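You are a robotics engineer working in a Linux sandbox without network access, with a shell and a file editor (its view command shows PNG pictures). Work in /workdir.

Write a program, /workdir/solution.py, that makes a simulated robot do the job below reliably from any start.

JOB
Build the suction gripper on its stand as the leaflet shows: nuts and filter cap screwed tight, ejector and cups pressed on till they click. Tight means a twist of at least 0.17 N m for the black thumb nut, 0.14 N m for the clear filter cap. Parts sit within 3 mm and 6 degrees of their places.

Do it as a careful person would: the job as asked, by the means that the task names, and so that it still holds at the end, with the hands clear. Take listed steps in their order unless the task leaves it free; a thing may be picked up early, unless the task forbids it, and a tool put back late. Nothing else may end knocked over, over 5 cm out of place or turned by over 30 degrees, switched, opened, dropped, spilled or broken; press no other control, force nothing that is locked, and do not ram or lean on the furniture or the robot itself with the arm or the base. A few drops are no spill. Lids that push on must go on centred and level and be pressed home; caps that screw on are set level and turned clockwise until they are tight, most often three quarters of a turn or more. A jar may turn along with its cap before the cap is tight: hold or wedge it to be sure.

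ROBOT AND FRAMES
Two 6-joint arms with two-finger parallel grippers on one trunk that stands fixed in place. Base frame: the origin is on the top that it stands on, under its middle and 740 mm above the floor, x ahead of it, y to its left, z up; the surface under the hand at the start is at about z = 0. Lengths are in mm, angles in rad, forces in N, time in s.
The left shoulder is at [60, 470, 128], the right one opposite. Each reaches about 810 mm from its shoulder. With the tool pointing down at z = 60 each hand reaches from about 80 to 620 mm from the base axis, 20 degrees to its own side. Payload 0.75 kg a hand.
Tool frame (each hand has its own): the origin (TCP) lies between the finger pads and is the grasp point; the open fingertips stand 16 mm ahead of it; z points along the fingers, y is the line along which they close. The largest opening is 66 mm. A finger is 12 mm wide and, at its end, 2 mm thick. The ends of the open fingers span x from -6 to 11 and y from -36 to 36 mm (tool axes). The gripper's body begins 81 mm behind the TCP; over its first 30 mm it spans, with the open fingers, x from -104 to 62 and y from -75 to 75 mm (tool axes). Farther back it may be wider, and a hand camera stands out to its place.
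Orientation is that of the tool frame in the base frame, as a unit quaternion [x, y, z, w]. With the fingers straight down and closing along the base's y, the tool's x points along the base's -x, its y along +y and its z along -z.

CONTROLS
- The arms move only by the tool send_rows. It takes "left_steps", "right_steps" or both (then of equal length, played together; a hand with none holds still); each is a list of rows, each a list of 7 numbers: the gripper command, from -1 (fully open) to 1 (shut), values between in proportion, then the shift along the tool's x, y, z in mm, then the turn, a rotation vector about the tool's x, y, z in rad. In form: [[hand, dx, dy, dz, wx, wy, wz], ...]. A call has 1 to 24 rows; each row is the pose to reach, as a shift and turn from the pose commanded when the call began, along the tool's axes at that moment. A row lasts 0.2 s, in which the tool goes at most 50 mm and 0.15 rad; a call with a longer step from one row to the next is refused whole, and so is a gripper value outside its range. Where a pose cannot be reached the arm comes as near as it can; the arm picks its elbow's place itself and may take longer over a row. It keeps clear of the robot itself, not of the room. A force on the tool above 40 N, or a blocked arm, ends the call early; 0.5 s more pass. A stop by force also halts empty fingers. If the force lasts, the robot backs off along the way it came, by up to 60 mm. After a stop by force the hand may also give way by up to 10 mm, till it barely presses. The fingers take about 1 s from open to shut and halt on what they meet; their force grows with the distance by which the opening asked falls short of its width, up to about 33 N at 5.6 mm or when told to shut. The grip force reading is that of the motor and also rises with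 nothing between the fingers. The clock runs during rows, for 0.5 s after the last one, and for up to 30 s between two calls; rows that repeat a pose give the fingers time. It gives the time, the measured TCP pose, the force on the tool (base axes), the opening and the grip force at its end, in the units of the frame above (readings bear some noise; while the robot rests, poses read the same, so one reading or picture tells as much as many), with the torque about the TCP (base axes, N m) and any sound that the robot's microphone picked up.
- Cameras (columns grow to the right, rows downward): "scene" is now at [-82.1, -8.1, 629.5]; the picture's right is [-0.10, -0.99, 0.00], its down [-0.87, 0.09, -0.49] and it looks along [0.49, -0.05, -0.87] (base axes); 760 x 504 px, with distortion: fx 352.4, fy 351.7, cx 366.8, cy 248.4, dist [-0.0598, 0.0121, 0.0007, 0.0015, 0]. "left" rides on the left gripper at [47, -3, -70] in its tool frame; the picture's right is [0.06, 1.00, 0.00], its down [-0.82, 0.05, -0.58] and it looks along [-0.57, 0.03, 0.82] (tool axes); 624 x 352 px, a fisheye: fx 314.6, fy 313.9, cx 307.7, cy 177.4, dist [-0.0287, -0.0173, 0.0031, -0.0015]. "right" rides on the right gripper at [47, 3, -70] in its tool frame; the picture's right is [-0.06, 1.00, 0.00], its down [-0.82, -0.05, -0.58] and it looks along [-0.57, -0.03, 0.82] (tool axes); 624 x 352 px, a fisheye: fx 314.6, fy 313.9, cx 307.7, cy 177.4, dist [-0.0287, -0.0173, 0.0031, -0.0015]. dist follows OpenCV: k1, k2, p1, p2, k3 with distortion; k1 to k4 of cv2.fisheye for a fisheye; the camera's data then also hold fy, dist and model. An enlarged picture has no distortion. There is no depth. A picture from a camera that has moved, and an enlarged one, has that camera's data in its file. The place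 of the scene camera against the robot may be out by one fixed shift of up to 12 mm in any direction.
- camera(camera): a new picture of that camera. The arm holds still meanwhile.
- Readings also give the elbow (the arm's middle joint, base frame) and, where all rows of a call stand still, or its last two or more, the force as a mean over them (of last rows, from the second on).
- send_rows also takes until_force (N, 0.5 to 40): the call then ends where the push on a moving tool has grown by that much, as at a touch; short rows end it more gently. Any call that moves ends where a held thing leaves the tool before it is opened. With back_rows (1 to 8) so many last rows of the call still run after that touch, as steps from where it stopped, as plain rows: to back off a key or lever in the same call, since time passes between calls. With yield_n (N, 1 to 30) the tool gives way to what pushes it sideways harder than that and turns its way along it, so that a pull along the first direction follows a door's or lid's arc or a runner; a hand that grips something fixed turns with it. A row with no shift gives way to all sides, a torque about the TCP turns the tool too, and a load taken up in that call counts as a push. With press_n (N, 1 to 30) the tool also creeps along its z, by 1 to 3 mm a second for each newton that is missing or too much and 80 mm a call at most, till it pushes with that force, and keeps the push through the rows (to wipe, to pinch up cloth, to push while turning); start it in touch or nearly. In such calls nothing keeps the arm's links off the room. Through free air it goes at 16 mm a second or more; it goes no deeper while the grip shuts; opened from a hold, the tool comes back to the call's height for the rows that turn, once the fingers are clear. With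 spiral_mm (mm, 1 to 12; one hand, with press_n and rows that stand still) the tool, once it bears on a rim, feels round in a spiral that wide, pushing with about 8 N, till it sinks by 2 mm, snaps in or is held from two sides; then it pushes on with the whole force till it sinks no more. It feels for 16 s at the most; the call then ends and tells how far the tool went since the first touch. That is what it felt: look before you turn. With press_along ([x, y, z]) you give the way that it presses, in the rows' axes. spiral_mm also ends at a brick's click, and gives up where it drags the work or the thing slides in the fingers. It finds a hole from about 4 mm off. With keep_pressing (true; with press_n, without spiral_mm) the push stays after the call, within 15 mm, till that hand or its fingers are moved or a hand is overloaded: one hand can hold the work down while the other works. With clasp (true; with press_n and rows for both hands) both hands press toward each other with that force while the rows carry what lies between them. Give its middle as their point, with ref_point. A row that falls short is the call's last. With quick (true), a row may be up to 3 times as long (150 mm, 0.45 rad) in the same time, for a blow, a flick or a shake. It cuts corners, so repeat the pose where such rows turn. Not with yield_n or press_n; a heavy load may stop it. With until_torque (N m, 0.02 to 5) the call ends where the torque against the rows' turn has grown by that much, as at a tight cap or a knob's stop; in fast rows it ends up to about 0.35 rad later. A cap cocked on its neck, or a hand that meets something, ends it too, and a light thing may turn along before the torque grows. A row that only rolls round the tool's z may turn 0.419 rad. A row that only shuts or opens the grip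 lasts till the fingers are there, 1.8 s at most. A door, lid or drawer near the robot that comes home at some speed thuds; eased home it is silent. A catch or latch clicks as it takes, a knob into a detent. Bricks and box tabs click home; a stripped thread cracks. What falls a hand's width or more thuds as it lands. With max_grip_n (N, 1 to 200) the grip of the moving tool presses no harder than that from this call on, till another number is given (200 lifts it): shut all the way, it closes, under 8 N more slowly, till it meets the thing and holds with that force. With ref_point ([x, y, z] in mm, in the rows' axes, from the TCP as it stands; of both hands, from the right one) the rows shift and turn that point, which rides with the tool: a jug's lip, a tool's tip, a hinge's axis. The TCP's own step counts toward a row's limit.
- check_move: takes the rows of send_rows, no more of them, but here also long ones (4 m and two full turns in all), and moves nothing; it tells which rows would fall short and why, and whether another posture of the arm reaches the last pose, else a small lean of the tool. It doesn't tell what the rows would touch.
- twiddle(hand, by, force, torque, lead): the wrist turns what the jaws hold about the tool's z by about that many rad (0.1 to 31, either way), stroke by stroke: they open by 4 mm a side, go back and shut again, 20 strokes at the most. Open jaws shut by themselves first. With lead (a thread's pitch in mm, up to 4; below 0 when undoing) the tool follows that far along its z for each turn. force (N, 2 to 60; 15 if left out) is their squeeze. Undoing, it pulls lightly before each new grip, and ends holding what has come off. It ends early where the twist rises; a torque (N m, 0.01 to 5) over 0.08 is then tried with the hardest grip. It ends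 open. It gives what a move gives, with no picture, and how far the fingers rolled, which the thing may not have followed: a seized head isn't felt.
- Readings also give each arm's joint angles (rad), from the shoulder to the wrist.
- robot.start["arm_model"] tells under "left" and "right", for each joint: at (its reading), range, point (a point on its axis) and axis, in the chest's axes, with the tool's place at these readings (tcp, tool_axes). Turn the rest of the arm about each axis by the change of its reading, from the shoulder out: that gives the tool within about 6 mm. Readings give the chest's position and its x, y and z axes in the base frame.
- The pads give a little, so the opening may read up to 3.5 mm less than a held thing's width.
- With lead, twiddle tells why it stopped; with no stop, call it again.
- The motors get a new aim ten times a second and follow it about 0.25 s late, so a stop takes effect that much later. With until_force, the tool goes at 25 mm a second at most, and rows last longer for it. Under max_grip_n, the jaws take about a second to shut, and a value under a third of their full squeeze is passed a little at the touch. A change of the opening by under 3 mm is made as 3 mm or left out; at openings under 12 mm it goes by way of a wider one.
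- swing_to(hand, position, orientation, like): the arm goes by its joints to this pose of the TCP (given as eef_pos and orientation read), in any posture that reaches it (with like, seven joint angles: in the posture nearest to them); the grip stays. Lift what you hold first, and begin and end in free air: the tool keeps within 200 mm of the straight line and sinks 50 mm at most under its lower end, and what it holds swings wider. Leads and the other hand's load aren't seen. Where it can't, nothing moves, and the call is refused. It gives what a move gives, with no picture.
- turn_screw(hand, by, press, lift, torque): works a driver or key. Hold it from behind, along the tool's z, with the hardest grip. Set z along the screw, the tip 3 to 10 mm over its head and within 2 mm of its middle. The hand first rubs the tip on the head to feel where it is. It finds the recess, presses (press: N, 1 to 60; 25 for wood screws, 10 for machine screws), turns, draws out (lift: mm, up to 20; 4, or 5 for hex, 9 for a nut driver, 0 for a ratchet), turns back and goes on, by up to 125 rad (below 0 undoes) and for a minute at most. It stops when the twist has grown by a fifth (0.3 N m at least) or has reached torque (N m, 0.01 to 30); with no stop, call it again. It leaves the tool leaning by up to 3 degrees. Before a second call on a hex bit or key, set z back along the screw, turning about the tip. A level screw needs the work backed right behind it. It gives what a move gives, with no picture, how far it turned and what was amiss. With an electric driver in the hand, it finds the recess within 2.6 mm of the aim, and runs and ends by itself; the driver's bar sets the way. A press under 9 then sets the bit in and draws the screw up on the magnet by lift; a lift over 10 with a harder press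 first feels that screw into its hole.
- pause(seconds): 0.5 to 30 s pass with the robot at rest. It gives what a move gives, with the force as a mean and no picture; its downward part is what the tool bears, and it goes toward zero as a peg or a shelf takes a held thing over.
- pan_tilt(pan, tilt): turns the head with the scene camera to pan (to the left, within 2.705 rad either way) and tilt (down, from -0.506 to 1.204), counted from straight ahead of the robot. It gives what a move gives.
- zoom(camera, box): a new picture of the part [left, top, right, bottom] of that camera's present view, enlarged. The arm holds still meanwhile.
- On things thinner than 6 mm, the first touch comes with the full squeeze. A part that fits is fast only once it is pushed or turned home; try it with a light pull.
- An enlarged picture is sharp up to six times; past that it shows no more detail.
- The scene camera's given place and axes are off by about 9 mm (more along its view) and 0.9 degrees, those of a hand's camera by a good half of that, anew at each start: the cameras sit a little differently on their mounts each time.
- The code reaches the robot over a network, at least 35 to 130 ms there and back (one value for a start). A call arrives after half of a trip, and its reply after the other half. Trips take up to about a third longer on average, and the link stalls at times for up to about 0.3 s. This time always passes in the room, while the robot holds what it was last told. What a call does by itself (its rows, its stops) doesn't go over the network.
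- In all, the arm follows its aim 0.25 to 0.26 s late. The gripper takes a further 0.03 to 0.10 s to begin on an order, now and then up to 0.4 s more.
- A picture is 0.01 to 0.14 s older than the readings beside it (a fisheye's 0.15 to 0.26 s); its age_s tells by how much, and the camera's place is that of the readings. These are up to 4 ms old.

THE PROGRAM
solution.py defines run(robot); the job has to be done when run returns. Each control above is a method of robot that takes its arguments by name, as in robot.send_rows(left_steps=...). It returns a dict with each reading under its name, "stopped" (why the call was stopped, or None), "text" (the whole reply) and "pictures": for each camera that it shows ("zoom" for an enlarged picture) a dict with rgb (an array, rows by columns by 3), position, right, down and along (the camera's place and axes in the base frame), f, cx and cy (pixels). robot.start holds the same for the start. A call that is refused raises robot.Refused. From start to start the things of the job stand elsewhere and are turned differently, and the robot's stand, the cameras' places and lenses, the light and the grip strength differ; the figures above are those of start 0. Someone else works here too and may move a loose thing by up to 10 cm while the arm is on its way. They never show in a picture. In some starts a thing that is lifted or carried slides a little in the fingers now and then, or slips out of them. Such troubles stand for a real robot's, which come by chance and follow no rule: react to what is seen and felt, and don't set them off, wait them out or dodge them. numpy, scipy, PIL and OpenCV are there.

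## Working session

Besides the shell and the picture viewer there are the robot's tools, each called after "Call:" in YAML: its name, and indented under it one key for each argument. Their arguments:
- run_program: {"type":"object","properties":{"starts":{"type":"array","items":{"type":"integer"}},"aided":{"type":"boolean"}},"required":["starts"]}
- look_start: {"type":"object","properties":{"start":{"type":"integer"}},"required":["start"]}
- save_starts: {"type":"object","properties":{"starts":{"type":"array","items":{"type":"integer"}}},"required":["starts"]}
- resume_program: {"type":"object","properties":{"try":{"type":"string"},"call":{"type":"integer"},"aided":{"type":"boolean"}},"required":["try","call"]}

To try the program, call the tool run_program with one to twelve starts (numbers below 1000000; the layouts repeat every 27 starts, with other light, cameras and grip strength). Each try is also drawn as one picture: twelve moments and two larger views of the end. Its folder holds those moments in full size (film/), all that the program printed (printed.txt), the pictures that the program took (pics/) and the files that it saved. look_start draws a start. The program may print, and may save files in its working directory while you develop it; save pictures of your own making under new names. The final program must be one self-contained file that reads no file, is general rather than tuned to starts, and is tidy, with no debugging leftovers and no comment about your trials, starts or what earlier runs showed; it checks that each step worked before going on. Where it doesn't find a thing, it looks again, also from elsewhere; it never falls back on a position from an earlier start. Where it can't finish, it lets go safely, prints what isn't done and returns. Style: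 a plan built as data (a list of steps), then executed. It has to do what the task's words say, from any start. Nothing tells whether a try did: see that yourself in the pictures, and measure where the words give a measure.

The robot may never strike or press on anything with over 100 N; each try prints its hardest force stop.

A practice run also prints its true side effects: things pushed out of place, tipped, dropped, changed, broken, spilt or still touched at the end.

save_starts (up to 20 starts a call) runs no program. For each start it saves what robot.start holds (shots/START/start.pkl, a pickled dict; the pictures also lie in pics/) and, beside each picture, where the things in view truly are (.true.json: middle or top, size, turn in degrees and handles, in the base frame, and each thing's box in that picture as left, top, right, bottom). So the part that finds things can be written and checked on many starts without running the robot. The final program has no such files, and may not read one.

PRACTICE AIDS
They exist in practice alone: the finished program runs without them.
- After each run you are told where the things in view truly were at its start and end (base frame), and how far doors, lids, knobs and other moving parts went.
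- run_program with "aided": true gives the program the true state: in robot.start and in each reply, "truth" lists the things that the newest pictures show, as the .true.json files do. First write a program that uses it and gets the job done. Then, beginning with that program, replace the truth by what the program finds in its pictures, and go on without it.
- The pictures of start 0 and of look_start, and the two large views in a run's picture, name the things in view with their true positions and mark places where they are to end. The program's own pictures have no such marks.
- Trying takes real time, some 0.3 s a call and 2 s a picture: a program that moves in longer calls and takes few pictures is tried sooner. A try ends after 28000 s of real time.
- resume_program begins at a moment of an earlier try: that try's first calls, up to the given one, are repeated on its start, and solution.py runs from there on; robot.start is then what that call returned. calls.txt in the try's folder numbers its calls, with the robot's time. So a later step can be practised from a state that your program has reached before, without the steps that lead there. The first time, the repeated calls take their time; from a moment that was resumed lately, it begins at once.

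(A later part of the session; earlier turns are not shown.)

```bash
cd /workdir; cat src/40_arm.py
```

```text
# ---------------------------------------------------------------- arms

UPPER_ARM, UPPER_ARM_BEND = np.hypot(59.55, 300), np.arctan2(59.55, 300)
FOREARM, WRIST_TO_TCP = 300.0, 199.75
WIDEST, FINGERTIPS = 66.0, 16.0
SHOULDERS = {"left": np.array([60.0, 470.0, 128.0]), "right": np.array([60.0, -470.0, 128.0])}
READING_SIGNS = {"left": np.array([-1, 1, 1, -1, 1, -1]), "right": np.ones(6)}
JOINTS_LOW = np.array([-2.9, -1.6, 0.3, -2.2, 0.25, -2.9])
JOINTS_HIGH = np.array([2.9, 1.12, 2.8, 2.2, 2.08, 2.9])
LAG_LOW = np.array([-10, -32, -26, -10, -12, -13]) / 1000
LAG_HIGH = np.array([10, 14, 14, 10, 12, 13]) / 1000
SLACK = np.array([19, 44, 38, 17, 16, 18]) / 1000
DEAD_BAND = np.array([10, 24, 17, 7, 6, 7]) / 1000
JOINT_STIFFNESS = np.array([88, 245, 235, 57, 78, 10])
FINGERS_DOWN = np.diag([-1.0, 1.0, -1.0])
WIDE, CLOSE = 0.096, 0.212
STEP, LIGHT_PUSH, FIRM_PUSH = 4.5, 5.0, 11.0
SOFT_GRIP, FULL_GRIP = 10, 200


def arm_layout(shoulder, joints):
    """Tool poses, elbows and wrists for rows of joint angles."""
    waist, upper, lower = joints[:, :1], joints[:, 1:2] + UPPER_ARM_BEND, joints[:, 1:2] + joints[:, 2:3]
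    outward = np.c_[np.cos(waist), np.sin(waist), 0 * waist]
    elbows = shoulder + UPPER_ARM * (np.sin(upper) * outward + np.cos(upper) * UP)
    wrists = elbows + FOREARM * (np.sin(lower) * outward + np.cos(lower) * UP)
    turns = Rotation.from_euler("ZY", np.c_[waist, lower - np.pi / 2]) * Rotation.from_euler("XYX", joints[:, 3:])
    poses = np.tile(np.eye(4), (len(joints), 1, 1))
    poses[:, :3, :3] = turns.as_matrix() @ rot_y(np.pi / 2)
    poses[:, :3, 3] = wrists + WRIST_TO_TCP * poses[:, :3, 2]
    return poses, elbows, wrists


def arm_angles(shoulder, poses):
    """Joint angles, elbow up, for rows of tool poses; a pose out of reach gives a straight elbow."""
    x, y, z = (poses[:, :3, 3] - WRIST_TO_TCP * poses[:, :3, 2] - shoulder).T
    span, lean, waist = np.sqrt(x * x + y * y + z * z), np.arctan2(np.hypot(x, y), z), np.arctan2(y, x)
    upper, lower = (np.arccos(np.clip((a * a + span * span - b * b) / (2 * a * span), -1, 1))
                    for a, b in ((UPPER_ARM, FOREARM), (FOREARM, UPPER_ARM)))
    forearm = Rotation.from_euler("ZY", np.c_[waist, lean + lower - np.pi / 2]).as_matrix()
    m = forearm.transpose(0, 2, 1) @ poses[:, :3, :3] @ rot_y(-np.pi / 2)
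    return np.c_[waist, lean - upper - UPPER_ARM_BEND, upper + lower + UPPER_ARM_BEND,
                 np.arctan2(m[:, 1, 0], -m[:, 2, 0]), np.arccos(np.clip(m[:, 0, 0], -1, 1)),
                 np.arctan2(m[:, 0, 1], m[:, 0, 2])]


def in_range(joints):
    return ((joints > JOINTS_LOW) & (joints < JOINTS_HIGH)).all(-1)


def grip_for(width):
    return float(np.clip(1 - 2 * width / WIDEST, -1, 1))


class Trouble(Exception):
    """Something didn't go as expected."""


class NoWay(Trouble):
    """The arm can't get there without touching something."""


class Arm:
    """One arm: its readings, its commanded joints, and what the cameras have taught about its errors."""

    def __init__(self, robot, name):
        self.robot, self.name, self.shoulder = robot, name, SHOULDERS[name]
        self.read(robot.start)
        self.aim, self.grip, self.back, self.bearing = self.joints, -1.0, SLACK, SLACK
        self.stated_mount = inverse(self.stated(self.joints)) @ camera_pose(robot.start["pictures"][name])
        self.mount, self.balance = self.stated_mount, np.ones(3)
        self.errors = np.zeros(14)
        self.doubt = np.diag(np.array([0.035, 0.015, 0.015, 0.06, 0.06, 0.06, 0.003, 0.003,
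                                       1.0, 1.0, 1.0, 0.008, 0.008, 0.008]) ** 2)
        self.fix, self.taught_at = np.eye(4), np.zeros(6)
        self.part, self.hold, self.taken_at, self.clicked = None, None, 0.0, False
        self.sketch, self.sketched_at = None, 0.0

    @property
    def laden(self):
        return self.part is not None and not self.part.kind.small

    def read(self, reply):
        joints = np.delete(reply[self.name + "_joint angles"], 2) * READING_SIGNS[self.name]
        pose = frame(self.stated(joints)[:3, :3], reply[self.name + "_eef_pos"])
        self.joints = arm_angles(self.shoulder, pose[None])[0]
        self.opening = reply[self.name + "_grip_width"]
        self.wrench = np.r_[reply[self.name + "_wrist_force"], reply[self.name + "_torque"]]

    def stated(self, joints):
        """The tool pose as the robot states it."""
        return arm_layout(self.shoulder, joints[None])[0][0]

    @staticmethod
    def bending(joints, errors):
        """True minus read joint angles: fixed offsets, and a sag that grows with the reach."""
        reach = np.sin(joints[:, 1:2] + UPPER_ARM_BEND) + np.sin(joints[:, 1:2] + joints[:, 2:3]) - 1.4
        return errors[:6] + reach * np.r_[0, errors[6:8], 0, 0, 0]

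    def layout(self, joints, errors=None):
        """True tool poses, elbows and wrists for rows of read joint angles."""
        errors = self.errors if errors is None else errors
        poses, elbows, wrists = arm_layout(self.shoulder, joints + self.bending(joints, errors))
        return self.fix @ poses @ nudged(np.eye(4), errors[8:]), elbows, wrists

    def pose(self, joints=None):
        return self.layout((self.joints if joints is None else joints)[None])[0][0]

    def solve(self, poses):
        """The joint readings at which the tool truly stands at these poses."""
        flanges = inverse(self.fix) @ np.reshape(poses, (-1, 4, 4)) @ inverse(nudged(np.eye(4), self.errors[8:]))
        joints = arm_angles(self.shoulder, flanges)
        return (joints - self.bending(joints, self.errors)).reshape(np.shape(poses)[:-2] + (6,))

    def camera_doubt(self):
        """How the camera's pose depends on the errors, and its covariance along its own axes."""
        nudges = self.errors + 1e-5 * np.eye(len(self.errors))
        camera = self.pose() @ self.mount
        slopes = np.array([offset(self.layout(self.joints[None], e)[0][0] @ self.mount, camera) for e in nudges]).T
        slopes /= 1e-5
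        play = 4.0 if self.laden else 1.0
        return slopes, slopes @ self.doubt @ slopes.T + np.linalg.inv(stiffness([1.0] * 3 + [0.25] * 3)) * play

    def learn(self, camera, information):
        """Take in where a picture has shown the camera to be."""
        slopes, spread = self.camera_doubt()
        gain = self.doubt @ slopes.T @ np.linalg.inv(spread)
        if not self.laden and np.abs(self.joints - self.taught_at).max() > 0.2:
            self.taught_at = self.joints
            self.errors = self.errors + gain @ offset(camera, self.pose() @ self.mount)
            self.doubt = self.doubt - gain @ (spread - np.linalg.inv(information)) @ gain.T
        self.fix = camera @ inverse(self.pose() @ self.mount)

    def call(self, control, **arguments):
        reply = getattr(self.robot, control)(**arguments)
        self.read(reply)
        self.clicked |= any(sound in reply.get("heard", "") for sound in ("click", "snap"))
        if reply["stopped"]:
            self.aim = self.joints
        gone = "left the tool" in (reply["stopped"] or "") or self.opening < 0.6 * self.taken_at
        if self.part and gone and not self.clicked:
            part, self.part = self.part, None
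            part.lost = True
            raise Trouble(f"the {part.kind.name} slipped out of the fingers")
        return reply

    def follow(self, path, **options):
        """Command these joint angles row by row. Returns the last reply."""
        rows = []
        for before, after in zip([self.aim, *path], path):
            step = offset(self.stated(after), self.stated(before))
            rows += list(np.linspace(before, after, int(max(norm(step[:3]) / 46, norm(step[3:]) / 0.145)) + 2)[1:])
        for first in range(0, len(rows), 24):
            stretch, origin = np.array(rows[first:first + 24]), self.stated(self.aim)
            steps = [[self.grip, *offset(pose, origin).tolist()] for pose in arm_layout(self.shoulder, stretch)[0]]
            reply = self.call("send_rows", **{self.name + "_steps": steps}, **options)
            if reply["stopped"]:
                return reply
            self.aim = stretch[-1]
        self.aim = self.joints + np.clip(self.aim - self.joints, LAG_LOW, LAG_HIGH)
        return reply

    def sweep(self, corners, pace):
        """Rows along straight stretches in joint space that ease in and out; pace is in mm a row."""
        corners = np.array([self.aim, *corners])
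        fine = np.vstack([np.linspace(a, b, 40, endpoint=False) for a, b in zip(corners, corners[1:])] + [corners[-1]])
        poses = arm_layout(self.shoulder, fine)[0]
        turns = Rotation.from_matrix(poses[1:, :3, :3] @ poses[:-1, :3, :3].transpose(0, 2, 1)).magnitude()
        lengths = np.max([np.linalg.norm(np.diff(poses[:, :3, 3], axis=0), axis=1) / pace, turns / 0.14], 0)
        way = np.r_[0, np.cumsum(lengths + 1e-9)]
        count = int(way[-1]) + 2
        steps = np.minimum(np.minimum(np.arange(count) + 1, np.arange(count, 0, -1)) / 2, 1)
        marks = np.cumsum(steps) / steps.sum() * way[-1]
        return list(np.array([np.interp(marks, way, column) for column in fine.T]).T)

    def line(self, start, end):
        """Joint angles along a straight line between two true poses."""
        move = gap(end, start)
        shares = np.linspace(0, 1, int(norm(move[:3]) / 15) + 2)[1:]
        return self.solve([frame(rot(move[3:] * s) @ start[:3, :3], start[:3, 3] + move[:3] * s) for s in shares])

    def come_down(self, corners, pace):
        """Sweep along these joint angles, and end with every joint bearing against its friction as self.back says."""
        rows, self.bearing = self.sweep([*corners[:-1], corners[-1] + self.back], pace), self.back
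        return self.follow([*rows, *(corners[-1] + self.back * share for share in (0.8, 0.55, 0.3, 0.1, 0))])

    def bear_for(self, pose):
        """Let each joint bear the way that it turns when the tool sinks on this pose."""
        rise = self.solve(raised(pose, 12)) - self.solve(pose)
        self.back = np.where(np.abs(rise) > 0.003, np.sign(rise), [1, -1, -1, 1, 1, 1]) * np.maximum(np.abs(rise), SLACK)

    def settle(self, pose, within=0.9):
        """Come down again and again on a true pose, correcting the command, till the tool stands there."""
        for gain in (1.0, 0.7, 0.5):
            if norm(gap(self.pose(), pose) * [1, 1, 0.25, 30, 30, 15]) < within:
                break
            self.come_down([self.aim + gain * (self.solve(pose) - self.joints)], 15)
            note('   settle', deg6(gap(self.pose(), pose)))  #DEV

    def glide(self, pose, pace=6, **options):
        """Go straight to a true pose; the command of a joint that has to turn round first crosses its dead band."""
        path = self.line(self.pose(), pose)
        ways = path[-1] - self.joints
        turning = (ways * self.bearing > 0) & (np.abs(ways) > 0.006)
        lag = self.aim - self.joints + turning * np.sign(ways) * DEAD_BAND
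        self.bearing = np.where(turning, -self.bearing, self.bearing)
        rows = self.sweep([self.joints + lag, *(path + lag)], pace)
        return self.follow([*rows, rows[-1]], **options)

    def slopes(self):
        """How the tool shifts and turns with each joint."""
        return np.array([gap(self.pose(self.joints + 1e-5 * row), self.pose()) / 1e-5 for row in np.eye(6)])

    def lead(self, wrench):
        """How far the joints' commands have to lead for the tool to press with this force and torque."""
        return self.slopes() @ (wrench / [1000, 1000, 1000, 1, 1, 1]) / JOINT_STIFFNESS

    def lower(self, way):
        """Go straight down by about this way, step by step, till the tool is held up; then take the load off."""
        top, lag, stalls = self.pose(), self.aim - self.joints, 0
        for asked in np.arange(1, way / STEP + 6) * STEP:
            before, aim = self.pose()[2, 3], self.solve(raised(top, -asked)) + lag
            stopped = self.follow([(self.aim + aim) / 2, aim, aim])["stopped"]
            note('   lower', asked, deg6(gap(self.pose(), top)), self.wrench[:3])  #DEV
            stalls = stalls + 1 if before - self.pose()[2, 3] < STEP / 3 else 0
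            held_up = stopped or stalls > 2 or self.wrench[2] > (LIGHT_PUSH if stalls else FIRM_PUSH)
            if held_up or top[2, 3] - self.pose()[2, 3] > way + STEP:
                break
        self.follow([self.joints + lag] * 2)

    def rise(self, height, pace=12):
        """Go straight up by this height, or at least by most of it."""
        top = raised(self.pose(), height)
        for _ in range(3):
            if self.pose()[2, 3] > top[2, 3] - max(height / 4, 2) or self.glide(top, pace)["stopped"]:
                break

    def feel_round(self):
        """Bear down lightly and lead the tool round in a spiral, by the wrist alone. Returns whether it sank."""
        height, lag = self.pose()[2, 3], self.aim - self.joints
        centre = self.aim + self.lead(np.r_[-LIGHT_PUSH * UP, 0, 0, 0])
        sway, turns = np.linalg.pinv(self.slopes()[3:, [0, 1, 5]])[:2], np.linspace(0, 2, 21)
        for radius in (1, 3, 5):
            spiral = (radius + turns)[:, None] * np.c_[np.cos(2 * np.pi * turns), np.sin(2 * np.pi * turns)]
            self.follow([centre, *(centre + np.pad(spiral @ sway, ((0, 0), (3, 0)))), centre, centre])
            note('   circle', self.part.kind.name, radius, self.pose()[2, 3] - height, self.wrench[:3])  #DEV
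            if self.pose()[2, 3] < height - 2:
                self.follow([self.joints + lag] * 2)
                return True
        return False

    def press(self, force):
        """Lead the command of each joint on, till the tool bears straight down with this force and no other."""
        pose = self.pose()  #DEV
        lead = self.lead(self.wrench - np.r_[force * UP, 0, 0, 0])
        self.follow([self.aim + share * lead for share in (0.3, 0.6, 0.8, 1, 1, 1, 1)])
        note('   press', force, self.wrench[:3], deg6(gap(self.pose(), pose)), self.opening, 'SNAP' * self.clicked)  #DEV

    def roll(self, angle, pace=0.4, rest=0, **options):
        """Turn the last joint alone, by so many rad a row, and stand still for so many rows."""
        marks = [*np.linspace(0, angle, int(abs(angle) / pace) + 2)[1:], *[angle] * rest]
        self.aim = self.aim + np.eye(6)[5] * angle
        steps = [[self.grip, 0, 0, 0, 0, 0, float(mark)] for mark in marks]
        return self.call("send_rows", **{self.name + "_steps": steps}, **options)

    def screw(self, last, torque):
        """Turn the last joint on to this angle; where it stalls, turn on bit by bit till it bears this torque.

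        Returns the torque that it bore in the end.
        """
        reply, twists = self.roll(last - self.aim[5], 0.3, until_torque=0.1), [0.0] * 3
        while reply["stopped"] and len(twists) < 20 and np.mean(twists[-3:]) < torque and self.aim[5] < JOINTS_HIGH[5]:
            self.roll(0.05, rest=3)
            twists.append(self.wrench[5])
        note('  stroke', self.joints[5], self.opening, np.array(twists[3:]) * 100)  #DEV
        return float(np.mean(twists[-3:]))

    def unscrew(self, first, last):
        """Turn what is between the open fingers back by one stroke."""
        opening = self.opening
        self.roll(last - self.aim[5])
        self.set_opening(0)
        self.roll(first - self.aim[5], 0.3)
        self.set_opening(opening)

    def set_opening(self, width, **options):
        self.grip = grip_for(width)
        return self.follow([self.aim] * 2, **options)

    def take(self, thing, point, across):
        """Note that the pads have closed on this point of the thing, and have squared it to them."""
        hold = inverse(self.pose()) @ thing.pose
        point, squaring = apply(hold, point), frame(swing(hold[:3, :3] @ across, [0, 1, 0]))
        self.hold = shift(point[0], 0, point[2]) @ squaring @ shift(*-point) @ hold
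        self.part, self.taken_at, self.sketch, self.clicked = thing, self.opening, None, False
        thing.origin = thing.pose

    def look(self, trim):
        """An enlarged picture from the hand's camera, with this share cut off at either side."""
        height, width = self.robot.start["pictures"][self.name]["rgb"].shape[:2]
        box = [round(trim * width), 0, round((1 - trim) * width), height]
        picture = self.robot.zoom(camera=self.name, box=box)["pictures"]["zoom"]
        view = View(picture, self.pose() @ self.mount, self.balance)
        view.riders = [Body(hand_shape(round(self.opening)), inverse(self.mount))]
        if self.part:
            self.part.pose = self.pose() @ self.hold
        return view

    def calibrate(self):
        """Find the camera's colour cast, and its place on the hand from where it sees the open fingers."""
        self.balance = np.ones(3)
        self.balance = self.look(WIDE).white_balance()
        view = self.look(WIDE)
        view.pose, view.riders = self.stated_mount, []
        fingers = Body(hand_shape(round(self.opening)), np.eye(4))
        result, _ = locate(view, [fingers], view, stiffness((5.5, 5.5, 5.5, 0.5, 0.5, 0.5)))
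        note('mount', self.name, result, deg6(gap(view.pose, self.stated_mount)), self.balance)  #DEV
        if result > GOOD_SCORE:
            self.mount = view.pose
        return result > GOOD_SCORE
```

```bash
cd /workdir; cat src/45_grips.py
```

```text
# ---------------------------------------------------------------- ways to hold the parts, and routes to their seats

PAD_X = 3.0
HOVER = 55.0
PLAYS = ((7.0, 0.0), (4.5, 0.2), (2.5, 1.8))
CROWDING = ((16, 0.1), (10, 0.3), (6, 0.8), (4, 2.0), (2, 5.0), (0, np.inf))
RELAY_COST, POOR_SIGHT_COST, COLLISION = 3.5, 4.0, 40.0
ROUTE_ENDS = 10
SHARED_SPOT = np.array([170.0, 0.0])

# A hold: the point between the pads, how far it lies along the tool's z, the part's width there, the turn that lays
# the part's y along the line on which the fingers close, their greatest lean about that line (degrees), a cost, and
# whether it is firm enough to fit the part.
Hold = collections.namedtuple("Hold", "point depth width turn lean cost fits", defaults=[True])
ACROSS, FLAT, ENDS = np.eye(3), rot_z(np.pi / 2), rot_x(np.pi / 2)
HOLDS = {
    "manifold": [Hold((0, 0, 10), 11.5, 56, ACROSS, 30, 0), *[Hold((x, 0, 10), 11.5, 56, ACROSS, 15, 4) for x in (-22, 22)]],
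    "plunger": [Hold((0, 0, 36), 6, 9.6, ACROSS, 180, 0), Hold((0, 0, 29), 12.5, 10, ACROSS, 180, 1.5),
                Hold((0, 0, 29), 14.4, 10, ACROSS, 60, 2),
                Hold((0, 0, 47), 10, 10, ACROSS, 30, 2), Hold((0, 0, 27.5), 13.5, 55, ENDS, 0, 6)],
    "keeper": [Hold((0, 0, 4), 11, 52, ACROSS, 30, 0), Hold((0, 0, 4), 14, 52, ACROSS, 8, 2)],
    "nut": [Hold((0, 0, 10), 9.5, 23.4, ACROSS, 180, 0), Hold((0, 0, 10.5), 13, 23.4, ACROSS, 180, 0.9),
            Hold((0, 0, 7), 13, 23.4, ACROSS, 180, 1.5), Hold((0, 0, 7.5), 9, 15, ENDS, 0, 1)],
    "filter": [Hold((0, 0, 13), 8, 14, ACROSS, 180, 0), Hold((0, 0, 13), 13, 14, ACROSS, 180, 1),
               Hold((0, 0, 11), 12, 22, ENDS, 0, 2)],
    "cap": [Hold((0, 0, 23), 6, 31.6, ACROSS, 180, 0), Hold((0, 0, 24), 12, 31.6, ACROSS, 180, 0.8),
            Hold((0, 0, 18), 6, 36, ENDS, 0, 2)],
    "ejector": [Hold((0, 0, 24), 8, 40, ACROSS, 180, 0), Hold((0, 0, 24), 12, 40, ACROSS, 180, 0.5),
                Hold((0, 0, 28), 10, 18, FLAT, 180, 0.3), Hold((0, 7, 28), 11, 56, ENDS, 180, 3)],
    "cup": [Hold((0, 0, 17), 8, 21, ACROSS, 180, 0), Hold((0, 0, 17), 12, 21, ACROSS, 180, 0.6),
            Hold((0, 0, 4), 11, 14, ACROSS, 180, 2.5, False), Hold((0, 0, 13.5), 10, 27, ENDS, 0, 2)]}

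Move = collections.namedtuple("Move", "cost arm thing hold grip destination final")


@functools.cache
def grips_of(kind):
    """Tool poses in the part's frame, by hold and by spin about its axis, and the hold that each row belongs to."""
    grips = []
    for hold in HOLDS[kind.name]:
        leans = [angle for angle in np.arange(-180, 180, 7.5) if abs(angle) <= hold.lean]
        for angle, flip in itertools.product(leans, (0, np.pi) if kind.folds == 1 or not hold.lean else (0,)):
            turn = hold.turn @ rot_y(angle * DEGREE) @ FINGERS_DOWN @ rot_z(flip)
            grips.append((frame(turn, hold.point - turn @ (PAD_X, 0, hold.depth)), hold))
    tools, holds = zip(*grips)
    spins = np.array([frame(rot_z(2 * np.pi * k / kind.folds)) for k in range(kind.folds)])
    return spins @ np.array(tools)[:, None], holds


def crowding(relief, poses, points, wider, under):
    """For each pose, a cost that grows as its points come near what stands on the bench."""
    world = points @ poses[:, :3, :3].transpose(0, 2, 1) + poses[:, None, :3, 3]
    cells, costs = relief.cells(world), np.zeros(len(poses))
    for margin, cost in CROWDING:
        costs[(relief.grown(margin + wider)[cells] > world[..., 2] - under).any(1)] = cost
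    return costs


def hand_crowding(relief, tools, opening, spare=0):
    blades, body = hand_points(round(opening))
    return np.maximum(crowding(relief, tools, blades, spare, 1.5 + spare), crowding(relief, tools, body, 6, 6 + spare))


def arm_strain(relief, arm, joints):
    """For each posture, a cost that grows near the end of the reach; infinite out of range or in collision."""
    _, elbows, wrists = arm.layout(joints)
    forearm = np.linspace(elbows, wrists, 6, axis=1)
    blocked = (relief.at(forearm, 56) > forearm[..., 2] - 50).any(1) | ~in_range(joints)
    cramped = np.minimum(joints - JOINTS_LOW, JOINTS_HIGH - joints) / [0.2, 0.1, 0.5, 0.3, 0.3, 0.3]
    return np.where(blocked, np.inf, (np.clip(1 - cramped, 0, 1) ** 2).sum(1) * 1.5)


def opening_costs(relief, tools, width, plays=PLAYS):
    """For each play between the open fingers and the part, what it costs to have the hand at these poses."""
    return np.array([hand_crowding(relief, tools, min(width + 2 * play, WIDEST)) + cost for play, cost in plays])


def best_opening(relief, tool, width):
    return min(width + 2 * PLAYS[opening_costs(relief, tool[None], width).argmin()][0], WIDEST)


def tool_costs(relief, arms, tools, widths, plays=PLAYS[1:], headroom=HOVER):
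    """What it costs each arm to come down on each of these tool poses, round parts of these widths."""
    tilt, roll = np.arccos(np.clip(-tools[:, 2, 2], -1, 1)) / (50 * DEGREE), np.abs(tools[:, 2, 1]) / DEGREE
    common = np.where((tilt < 1.25) & (roll < 22), 0.6 * tilt ** 2 + tilt ** 4 + (roll / 12) ** 2, np.inf)
    for width in set(widths):
        chosen = np.isfinite(common) & (widths == width)
        common[chosen] += opening_costs(relief, tools[chosen], width, plays).min(0)
    costs, chosen = np.array([common] * len(arms)), np.isfinite(common)
    for row, arm in zip(costs, arms if chosen.any() else ()):
        row[chosen] += np.max([arm_strain(relief, arm, arm.solve(raised(tools[chosen], h))) for h in (0, headroom)], 0)
    return costs


def grip_costs(relief, arms, kind, pose, **options):
    """What it costs each arm to take the part at this pose by each of its grips."""
    grips, holds = grips_of(kind)
    widths = np.repeat([hold.width for hold in holds], kind.folds)
    return tool_costs(relief, arms, pose @ grips.reshape(-1, 4, 4), widths, **options).reshape(len(arms), len(holds), -1)


def fitting_costs(relief, arm, kind, seat):
    """What it costs to fit the part by each grip: it has to be firm, and a small part in clear view, not end on."""
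    (grips, holds), eye, middle = grips_of(kind), arm.mount[:, 3], apply(seat, kind.shape.middle)
    end_on = grips[:, :, 2, :3] @ unit(eye[:3]) > np.cos(20 * DEGREE)
    sight_lines = np.linspace(middle, (seat @ grips @ eye)[..., :3], 21)[5:]
    hidden = (relief.at(sight_lines, 2) > sight_lines[..., 2]).any(0)
    return np.where([[hold.fits] for hold in holds], POOR_SIGHT_COST * kind.small * (end_on | hidden), np.inf)


def relay_poses(bench, relief, kind, rests):
    """Ways to set a part down on bare places, well apart, where both arms have the best chance of reaching it."""
    grid = level_grid((240, 0, 0), 340, 10).reshape(-1, 3)
    room = np.sum([relief.at(grid, round(kind.shape.radius) + rim) < 1 for rim in (14, 30, 46, 62)], 0)
    spots = []
    for k in np.argsort(np.linalg.norm(grid[:, :2] - SHARED_SPOT, axis=1) / 70 - room):
        if len(spots) < 3 and room[k] and bench.inset(grid[k]) > 90 and all(norm(grid[k] - s) > 80 for s in spots):
            spots.append(grid[k])
    turns = [turn for rest in rests for turn in kind.turned(rest, 45)]
    return [kind.squared(shift(*spot) @ turn) for spot in spots for turn in turns]


def first_move(bench, arms, thing, seat, depth, failures, rests, direct=True):
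    """The first move of the cheapest way to bring the thing to its seat: at once, or by way of these rests."""
    kind, relief = thing.kind, bench.relief([thing])
    grips, holds = grips_of(kind)
    hold_costs = np.array([hold.cost for hold in holds])
    thing.pose = raised(kind.squared(thing.pose), max(-thing.skin[:, 2].min(), 0))
    picks = grip_costs(relief, arms, kind, thing.pose) + hold_costs[:, None]
    for tool in failures:
        misses = np.linalg.norm((thing.pose @ grips - tool)[..., :3, :] * [60, 60, 60, 1], axis=(2, 3))
        picks += 3 * np.exp(-(misses / 40) ** 2)
    ends = [seat] + (relay_poses(bench, relief, kind, rests) if rests else [])
    tables = [grip_costs(relief, arms, kind, seat, headroom=depth + 30) + fitting_costs(relief, arms[0], kind, seat)]
    tables += [grip_costs(relief, arms, kind, pose, plays=PLAYS[1:2]) for pose in ends[1:]]
    best = np.array([table.min(2) for table in tables])
    links = (best[:, None] + best[None] + hold_costs).min((2, 3)) + RELAY_COST
    onward = np.r_[0, links[1:, 0]]
    onward = np.minimum(onward, (links + onward).min(1))
    if not direct:
        onward = np.r_[np.inf, np.minimum(onward[1:], 20)]
    totals = picks.min(2) + best + onward[:, None, None]
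    end, side, hold = np.unravel_index(totals.argmin(), totals.shape)
    grip, last = (grips[hold, table[side, hold].argmin()] for table in (picks, tables[end]))
    return Move(totals.min(), arms[side], thing, holds[hold], grip, ends[end] @ last @ inverse(grip), end == 0)


def best_move(bench, arms, things, seat, depth, failures, direct=True):
    """The cheapest move that brings one of these things nearer to the seat; relays are tried only at need."""
    kind = things[0].kind
    for rests, enough in (([], RELAY_COST + 2), (kind.rests, 3 * RELAY_COST), (kind.rests + kind.odd, np.inf)):
        moves = [first_move(bench, arms, thing, seat, depth, failures, rests, direct) for thing in things]
        move = min(moves, key=lambda move: move.cost)
        if move.cost < enough:
            break
    return move


def rolled(arm, tool, angle):
    """The tool pose turned about its z, so that the arm's last joint stands at this angle."""
    return tool @ frame(rot_z(angle - arm.solve(tool)[5]))


def best_stroke(relief, arms, tool, width):
    """The arm that can turn its hand farthest at this pose, and the first and last angle of its last joint."""
    angles, strokes = np.linspace(-2.5, 2.5, 26), []
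    for arm in arms:
        tools = np.array([rolled(arm, tool, angle) for angle in angles])
        costs = tool_costs(relief, [arm], tools, np.full(len(tools), width))[0]
        strokes += [(angles[b] - angles[a] - costs[a:b + 1].mean(), arm, angles[a], angles[b])
                    for a, b in itertools.combinations(range(len(angles)), 2)]
    worth, *stroke = max(strokes, key=lambda entry: entry[0])
    if np.isinf(worth):
        raise Trouble("there is no room to turn the hand")
    return stroke


def way_costs(relief, arm, corners):
    """What each posture costs along straight stretches in joint space; a collision costs COLLISION or more."""
    joints = np.vstack([np.linspace(a, b, int(np.abs(b - a).max() / 0.04) + 2) for a, b in zip(corners, corners[1:])])
    tools = arm.layout(joints)[0]
    away = np.min([np.linalg.norm(tools[:, :2, 3] - end[:2, 3], axis=1) for end in tools[[0, -1]]], 0) > 25
    costs = 0.03 + COLLISION * np.isinf(arm_strain(relief, arm, joints))
    for spare, chosen, worst in ((0, away | True, COLLISION), (14, away, 3)):
        near = hand_crowding(relief, tools[chosen], arm.opening, spare)
        if arm.part:
            near += crowding(relief, tools[chosen] @ arm.hold, arm.part.shape.dots, spare, spare - 2)
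        costs[chosen] += np.minimum(near, worst)
    return costs


def route(relief, arm, pose):
    """Joint angles at the corners of the best clear way to a true pose: straight, higher, or by way of a hub."""
    start, ends, ways = arm.pose(), np.array([arm.joints, arm.solve(pose)]), []
    for height in (0, 130, 180, 240, 320):
        tops = arm.solve([raised(end, max(height - end[2, 3], 0)) for end in (start, pose)])
        tops = np.where(in_range(tops)[:, None], tops, ends)
        hub = arm.solve(frame(FINGERS_DOWN, (295, 0.6 * arm.shoulder[1], max(height, 130))))
        for hubs in ([], np.where([1, 0, 0, 0, 0, 1], tops, hub), np.where([0, 0, 0, 0, 0, 1], tops, hub)):
            corners = np.array([ends[0], tops[0], *hubs, tops[1], ends[1]])
            ways.append((way_costs(relief, arm, corners), corners[1:]))
    costs, corners = min(ways, key=lambda way: way[0].sum())
    _DEV['cost'] = costs.sum()  #DEV
    if (costs[ROUTE_ENDS:-ROUTE_ENDS] >= COLLISION).any():
        raise NoWay(f"there is no clear way for the {arm.name} arm")
    return corners
```

```bash
cd /workdir; cat src/50_cell.py
```

```text
# ---------------------------------------------------------------- looking and handling

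HEAD_TILT = 1.15
STAND_OFFS = ((20, 110, 0.0), (20, 150, 1.5), (110, 130, 2.5))
PARKS = {"left": (380, 430, 250), "right": (380, -400, 250)}
VANTAGES = {"left": ((250, 250, 130, 0), (250, 120, 140, -60), (250, 60, 140, -120)),
            "right": ((250, -300, 130, 0), (250, -120, 140, 60), (230, -60, 130, 120))}


class Cell:
    """The robot at its bench: what it knows, and the skills that the steps are made of."""

    def __init__(self, robot):
        self.robot, self.bench = robot, Bench()
        self.arms = [Arm(robot, name) for name in SHOULDERS]
        self.head, self.failures, self.last_place = None, [], SHARED_SPOT

    def travel(self, arm, pose):
        """Bring the tool to a true pose by a clear way; the other arm makes room first."""
        for other in self.arms:
            if other is not arm and self.off_park(other) > 60:
                self.park(other)
        self.move(arm, pose)

    def move(self, arm, pose):
        if norm(gap(pose, arm.pose()) * [1, 1, 1, 100, 100, 100]) > 120:
            arm.fix = np.eye(4)
        corners = route(self.bench.relief([arm.part]), arm, pose)
        arm.bear_for(raised(pose, -25))
        reply = arm.come_down(corners, 28 if arm.part else 40)
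        note('  move', arm.name, 'cost', _DEV['cost'], pose[:3, 3].round(), deg6(gap(arm.pose(), pose)))  #DEV
        if reply["stopped"] or norm(arm.pose()[:3, 3] - pose[:3, 3]) > 30:
            raise Trouble(f"the {arm.name} arm fell short: {reply['stopped']}")

    def park(self, arm):
        self.move(arm, frame(FINGERS_DOWN, PARKS[arm.name]))

    @staticmethod
    def off_park(arm):
        return norm(arm.pose()[:3, 3] - PARKS[arm.name])

    def head_picture(self):
        """The whole bench, stitched from enlargements of the head camera's view."""
        lens = self.robot.start["pictures"]["scene"]
        size = np.array(lens["rgb"].shape[1::-1])
        tile = np.round(0.68 * lens["f"] * size / size[0])
        pictures = []
        for middle in itertools.product((-0.53, 0.05, 0.62), (-0.31, -0.02, 0.26)):
            corner = np.clip(np.round([lens["cx"], lens["cy"]] + lens["f"] * np.array(middle) - tile / 2), 0, size - tile)
            box = np.r_[corner, corner + tile].astype(int).tolist()
            pictures.append(self.robot.zoom(camera="scene", box=box)["pictures"]["zoom"])
        return stitched(pictures)

    def survey(self, hints=()):
        """Park the arms and bring the map up to date with the head camera; hints are things that may be there."""
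        bench = self.bench
        for arm in self.arms:
            if self.off_park(arm) > 30:
                self.park(arm)
        if self.head is None:
            self.robot.pan_tilt(pan=0.0, tilt=HEAD_TILT)
            view = self.first_sight(self.head_picture())
        else:
            view = View(self.head_picture(), *self.head)
        bench.update(view, hints)
        note('survey', [(t.kind.name, round(t.score, 2), t.middle.round().tolist()) for t in bench.things if not t.fitted])  #DEV
        show(view, bench.bodies(), 'survey')  #DEV
        return view

    def first_sight(self, picture):
        """Find where the head camera truly is, from the arms' bases and the large things on the bench."""
        bench, bases = self.bench, self.bench.fixtures[:2]
        balance = View(picture, np.eye(4)).white_balance()
        view = View(picture, camera_pose(picture), balance)
        locate(view, bases, view, stiffness((11, 11, 14, 0.7, 0.7, 0.7)))
        bench.trace(view)
        bench.find(view, [kind for kind in KINDS.values() if not kind.small])
        for reaches in ((6, 4, 2), (4, 2)):
            free = {body: tied(body, (20, 20, 0.05, 0.02, 0.02, 3)) for body in bench.landmarks()}
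            fit([view], bench.landmarks() + bases, free | {view: stiffness((12, 12, 12, 1, 1, 1))}, reaches=reaches)
        bench.trace(view)
        bench.fixtures += [Body(KEEPER_REST, raised(keeper.pose, -keeper.kind.lift)) for keeper in bench.named("keeper")]
        for stand in bench.named("stand"):
            stand.fitted = True
        self.head = view.pose, balance
        return view

    def calibrate(self, arm):
        """Learn the arm's errors from pictures of the bench taken in several postures."""
        arm.grip, mounted, sightings = -1.0, False, 0
        for x, y, z, yaw in VANTAGES[arm.name]:
            self.travel(arm, frame(rot_z(yaw * DEGREE) @ FINGERS_DOWN, (x, y, z)))
            mounted = mounted or arm.calibrate()
            sightings += mounted and self.localise(arm, arm.look(WIDE))
        if sightings < 2:
            raise Trouble(f"the {arm.name} hand's camera couldn't be placed")

    def localise(self, arm, view, anchors=()):
        """Correct the arm's pose by the large things in the picture, above all by the anchors."""
        others, fingers, fix = self.bench.bodies([arm.part]), view.riders, arm.fix
        guess = view.pose  #DEV
        arm.fix = np.eye(4)
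        view.pose = arm.pose() @ arm.mount
        if arm.part:
            view.riders = [*fingers, Body(arm.part.shape, inverse(arm.mount) @ arm.hold)]
        loose = [body for body in self.bench.landmarks() if body in others and body not in anchors
                 and view.holds(view.project(apply(body.pose, body.shape.dots)), -60).mean() > 0.1]
        result = 0.0
        if loose or anchors:
            information = np.linalg.inv(arm.camera_doubt()[1])
            result, information = locate(view, [*anchors, *loose], view, information, others, loose)
        note('  localise', result, ''.join(b.kind.name[0] for b in (*anchors, *loose)), deg6(gap(view.pose @ inverse(arm.mount), arm.pose())))  #DEV
        if result > FAIR_SCORE:
            arm.learn(view.pose, information)
        else:
            arm.fix = fix
        view.pose, view.riders = arm.pose() @ arm.mount, fingers
        if arm.part:
            arm.part.pose = arm.pose() @ arm.hold
        return result > FAIR_SCORE

    def refind(self, view, thing, spreads):
        """Fit a thing that is about where it is thought to be. Returns whether it is there."""
        start = thing.pose
        thing.score = pursue(view, thing, spreads, np.eye(3), self.bench.bodies(), FAIR_SCORE)
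        thing.pose = thing.kind.like(thing.pose, start) if thing.score > POOR_SCORE else start
        note('  refind', thing.kind.name, _DEV['tries'], np.r_[thing.middle - apply(start, thing.shape.middle), deg6(gap(thing.pose, start))[3:]], true(thing))  #DEV
        show(view, [b for b in self.bench.bodies() if b is thing or norm(b.middle - thing.middle) < 200], thing.kind.name)  #DEV
        return thing.score > POOR_SCORE

    def spot(self, view, thing):
        """Find a loose thing again; where it isn't clearly as it was, try all the ways in which it may rest."""
        turn, start = 140 / thing.shape.radius, thing.pose
        self.refind(view, thing, [(2.5, 2.5, 0.8, turn / 8, turn / 8, turn), (6, 6, 1.2, turn / 8, turn / 8, 2 * turn)])
        known, reach = self.bench.bodies([thing]), thing.shape.radius + 30
        for rare in (False, True):
            steady = thing.kind.steady(thing.pose)
            if thing.score < (FAIR_SCORE if rare else GOOD_SCORE) or not steady:
                rivals = self.bench.candidates(view, thing.kind, known, thing.middle, reach, rare)
                if rare:
                    rivals.append(leaning := Thing(thing.kind, start))
                    leaning.score = pursue(view, leaning, [thing.kind.leaning], np.eye(3), known, 0) - 0.08
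                for rival in rivals:
                    if rival.score > max(thing.score + 0.06 * steady, FAIR_SCORE):
                        note('  rival', rival.score, rival.middle - thing.middle, angle_between(rival.pose[:3, 2], thing.pose[:3, 2]), true(rival))  #DEV
                        thing.pose, thing.score = thing.kind.like(rival.pose, start), rival.score
        if thing.score < POOR_SCORE:
            thing.lost = True
            self.bench.mistrust(thing)
            raise Trouble(f"the {thing.kind.name} isn't where it was")

    def measure(self, arm, view):
        """Find how the part sits in the fingers: follow its sketch, or else fit its drawing and sketch it anew.

        Returns whether it was seen.
        """
        part, tool, turn = arm.part, arm.pose(), 40 / arm.part.shape.radius
        spreads = [(1.2, 0.4, 1.2, turn / 3, turn, turn / 3), (3, 0.4, 3, turn / 3, 2 * turn, turn / 3),
                   (4, 0.6, 4, turn / 2, 8 * turn, turn / 2)]
        if arm.sketch and abs(arm.opening - arm.sketched_at) < 1.5:
            trace, best = Body(arm.sketch, part.pose), arm.sketch.score
            unmoved = score(view, trace)
            result = pursue(view, trace, spreads, tool[:3, :3], (), 0.88 * best)
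            if result > 0.72 * best:
                was = part.pose  #DEV
                if result > unmoved + 0.05 * best:
                    part.pose, arm.hold = trace.pose, inverse(tool) @ trace.pose
                note('  follow', part.kind.name, unmoved / best, np.array(_DEV['tries']) / best * 100, deg6(gap(part.pose, was)) if part.pose is not was else '', arm.opening)  #DEV
                show(view, [b for b in self.bench.bodies() if norm(b.middle - part.middle) < 200], 'held')  #DEV
                return True
            note('  sketch lost', unmoved / best, np.array(_DEV['tries']) / best * 100)  #DEV
        across, others = arm.hold[1, :3], self.bench.bodies([part])
        squashed = part.kind.soft and arm.opening < 0.85 * np.ptp(part.shape.skin @ across)
        bodies = [Body(shape, part.pose) for shape in [part.shape] + [Squashed(part.shape, across)] * bool(squashed)]
        results = [pursue(view, body, spreads, tool[:3, :3], others, FAIR_SCORE) for body in bodies]
        body, seen = bodies[np.argmax(results)], max(results) > POOR_SCORE
        was = part.pose  #DEV
        body.pose = part.pose = part.kind.like(body.pose, part.pose) if seen else part.pose
        note('  held', part.kind.name, np.array(results) * 100, np.r_[part.middle - apply(was, part.shape.middle), deg6(gap(part.pose, was))[3:]], true(part))  #DEV
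        show(view, [b for b in self.bench.bodies() if norm(b.middle - part.middle) < 200], part.kind.name)  #DEV
        arm.hold, arm.sketch, arm.sketched_at = inverse(tool) @ part.pose, Sketch(view, body), arm.opening
        return seen

    def pick(self, move):
        """Grip the thing as planned. Returns False, with nothing gripped, if it lies otherwise than was thought."""
        arm, thing = move.arm, move.thing
        note(' plan', arm.name, thing.kind.name, move.cost, thing.middle.round(), 'final' if move.final else move.destination[:3, 3].round(), 'w', move.hold.width, 'tilts', [round(np.degrees(np.arccos(-(p @ move.grip)[2, 2].clip(-1, 1)))) for p in (thing.pose, move.destination)])  #DEV
        if np.isinf(move.cost):
            thing.lost = True
            raise Trouble(f"there is no way to get hold of the {thing.kind.name}")
        planned = thing.pose @ move.grip
        opening = best_opening(self.bench.relief([thing]), planned, move.hold.width)
        arm.grip = grip_for(opening)
        try:
            self.travel(arm, raised(planned, HOVER))
        except NoWay:
            self.failures.append(planned)
            return False
        height = min(thing.skin[:, 2].max() - planned[2, 3] + FINGERTIPS + 9, 42)
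        for attempt in range(4):
            view = arm.look(CLOSE if attempt else WIDE)
            if not attempt:
                self.localise(arm, view)
            self.spot(view, thing)
            tool = thing.pose @ move.grip
            if norm(gap(tool, planned) * [1, 1, 1, 30, 30, 30]) > 6 + 3 * attempt:
                return False
            if attempt and norm(gap(tool, arm.pose())[:2]) < 1.5:
                break
            arm.settle(raised(tool, height), within=1.0)
        arm.glide(tool)
        note('  at grip', deg6(gap(arm.pose(), tool)))  #DEV
        arm.set_opening(0, max_grip_n=SOFT_GRIP if thing.kind.soft else FULL_GRIP)
        note('  shut', arm.opening, deg6(gap(arm.pose(), tool)))  #DEV
        if not -(8 if thing.kind.soft else 4) < arm.opening - move.hold.width < 4:
            self.failures.append(planned)
            self.bench.mistrust(thing)
            arm.set_opening(opening)
            raise Trouble(f"the fingers didn't close on the {thing.kind.name} as they should")
        arm.take(thing, move.hold.point, move.grip[:3, 1])
        self.measure(arm, arm.look(CLOSE))
        return True

    def let_go(self, arm, rest):
        """Open the fingers as far as there is room and rise, leaving the part to rest at this pose."""
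        part, arm.part = arm.part, None
        part.pose = rest
        arm.set_opening(best_opening(self.bench.relief([part]), arm.pose(), arm.opening + 1.5))
        arm.rise(HOVER, 10)

    def set_down(self, arm, destination):
        """Put the held part on the bench at this pose, and see how it has come to rest."""
        part = arm.part
        self.travel(arm, raised(destination @ inverse(arm.hold), 35))
        self.localise(arm, arm.look(WIDE))
        self.measure(arm, arm.look(CLOSE))
        arm.settle(raised(part.kind.like(destination, part.pose) @ inverse(arm.hold), 8), within=2.0)
        arm.lower((arm.pose() @ arm.hold)[2, 3] - destination[2, 3])
        pose = arm.pose() @ arm.hold
        self.let_go(arm, frame(part.kind.like(destination, pose)[:3, :3], np.r_[pose[:2, 3], destination[2, 3]]))
        self.spot(arm.look(CLOSE), part)

    def put_aside(self, arm):
        """Put the held part back, or down on a bare place if that suits the hand better."""
        part, relief = arm.part, self.bench.relief([arm.part])
        spins = [frame(rot_z(2 * np.pi * k / part.kind.folds)) for k in range(part.kind.folds)]
        rests = part.kind.rests if part.kind.small else []
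        poses = [pose @ spin for pose in relay_poses(self.bench, relief, part.kind, rests) for spin in spins]
        poses = np.array(poses + [part.origin] * bool(not poses or part.origin[2, 3] < STAND_TOP))
        costs = tool_costs(relief, [arm], poses @ inverse(arm.hold), np.full(len(poses), arm.opening))[0]
        self.set_down(arm, poses[costs.argmin()])

    def withdraw(self, arm):
        """Rise straight up till the hand is clear of the work; empty fingers open a little first."""
        if arm.pose()[2, 3] < 130:
            if not arm.part and arm.grip > grip_for(arm.opening - 3):
                arm.set_opening(arm.opening + 12)
            pose = arm.pose()
            rises = [rise for rise in (155 - pose[2, 3], 45, 25) if in_range(arm.solve(raised(pose, rise)))]
            if rises:
                arm.rise(rises[0])

    def recover(self, hints=()):
        """Empty the hands, and look at the whole bench again."""
        self.last_place = max(self.arms, key=self.off_park).pose()[:2, 3]
        for arm in self.arms:
            self.withdraw(arm)
            if arm.part:
                self.put_aside(arm)
        self.survey(hints)

    def stand_down(self):
        """Empty the hands and park them; a part for which no place is found is set down where it is."""
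        with contextlib.suppress(Trouble, self.robot.Refused, ValueError):
            self.recover()
        for arm in self.arms:
            with contextlib.suppress(Trouble, self.robot.Refused):
                if arm.part:
                    arm.lower(arm.part.skin[:, 2].min())
                    self.let_go(arm, arm.pose() @ arm.hold)

    def hover(self, spot):
        """Bring an open hand's camera over this spot. Returns its arm, or None if neither arm gets there."""
        ways = np.array([(yaw * DEGREE, *way) for yaw in range(0, 360, 30) for way in STAND_OFFS])
        tools = np.array([shift(*spot[:2], z) @ frame(rot_z(yaw) @ FINGERS_DOWN) @ shift(x) for yaw, x, z, _ in ways])
        costs = 3 * tool_costs(self.bench.relief(), self.arms, tools, np.full(len(tools), 52.0), headroom=0)
        side, best = np.unravel_index((costs + np.cos(ways[:, 0]) / 2 + ways[:, 3]).argmin(), costs.shape)
        if costs.min() < 8:
            with contextlib.suppress(NoWay):
                self.arms[side].grip = -1.0
                self.travel(self.arms[side], tools[best])
                return self.arms[side]
        return None

    def search(self, kind, hints=()):
        """Look for one more thing of this kind with the hand cameras: at each lead, and near the last trouble.

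        If none is left to go on with, look all over the bench.
        """
        bench, known, visited = self.bench, len(self.bench.named(kind.name)), []
        grid = sorted(level_grid((260, 0, 0), 480, 160).reshape(-1, 3), key=lambda spot: norm(spot[:2] - self.last_place))
        while len(bench.named(kind.name)) == known and len(visited) < (5 if bench.loose(kind.name) else 50):
            leads = [lead.middle for lead in sorted(bench.leads, key=bench.credit, reverse=True) if lead.kind is kind]
            spots = [spot for spot in leads + grid
                     if bench.inset(spot) > 15 and all(norm((spot - other)[:2]) > 50 for other in visited)]
            if not spots:
                break
            visited.append(spots[0])
            note('  search', spots[0].round(), len(leads))  #DEV
            if arm := self.hover(spots[0]):
                self.localise(arm, wide := arm.look(WIDE))
                for view in (arm.look(CLOSE), wide):
                    bench.find(view, [kind], hints, middle=spots[0], reach=160)
                    show(view, bench.bodies(), 'search%d' % view.f)  #DEV
        if not bench.loose(kind.name):
            raise Trouble(f"no {kind.name} is to be seen")

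    def line_up(self, arm, seat, anchors, heights):
        """Bring the held part straight over its seat, at each of these heights in turn."""
        part = arm.part
        for attempt in range(len(heights) + 3):
            view = arm.look(CLOSE)
            self.localise(arm, view, anchors)
            self.measure(arm, view)
            home = part.kind.like(seat, part.pose)
            miss = gap(part.pose, home)
            note('  line up', deg6(miss), true(part, anchors[0]))  #DEV
            if norm(miss[3:]) > 20 * DEGREE:
                raise Trouble(f"the {part.kind.name} has turned in the fingers")
            if attempt >= len(heights) and norm(miss * np.r_[1, 1, 0, [part.shape.radius / 2] * 3]) < 1.1:
                break
            arm.settle(raised(home @ inverse(arm.hold), heights[min(attempt, len(heights) - 1)]))
```

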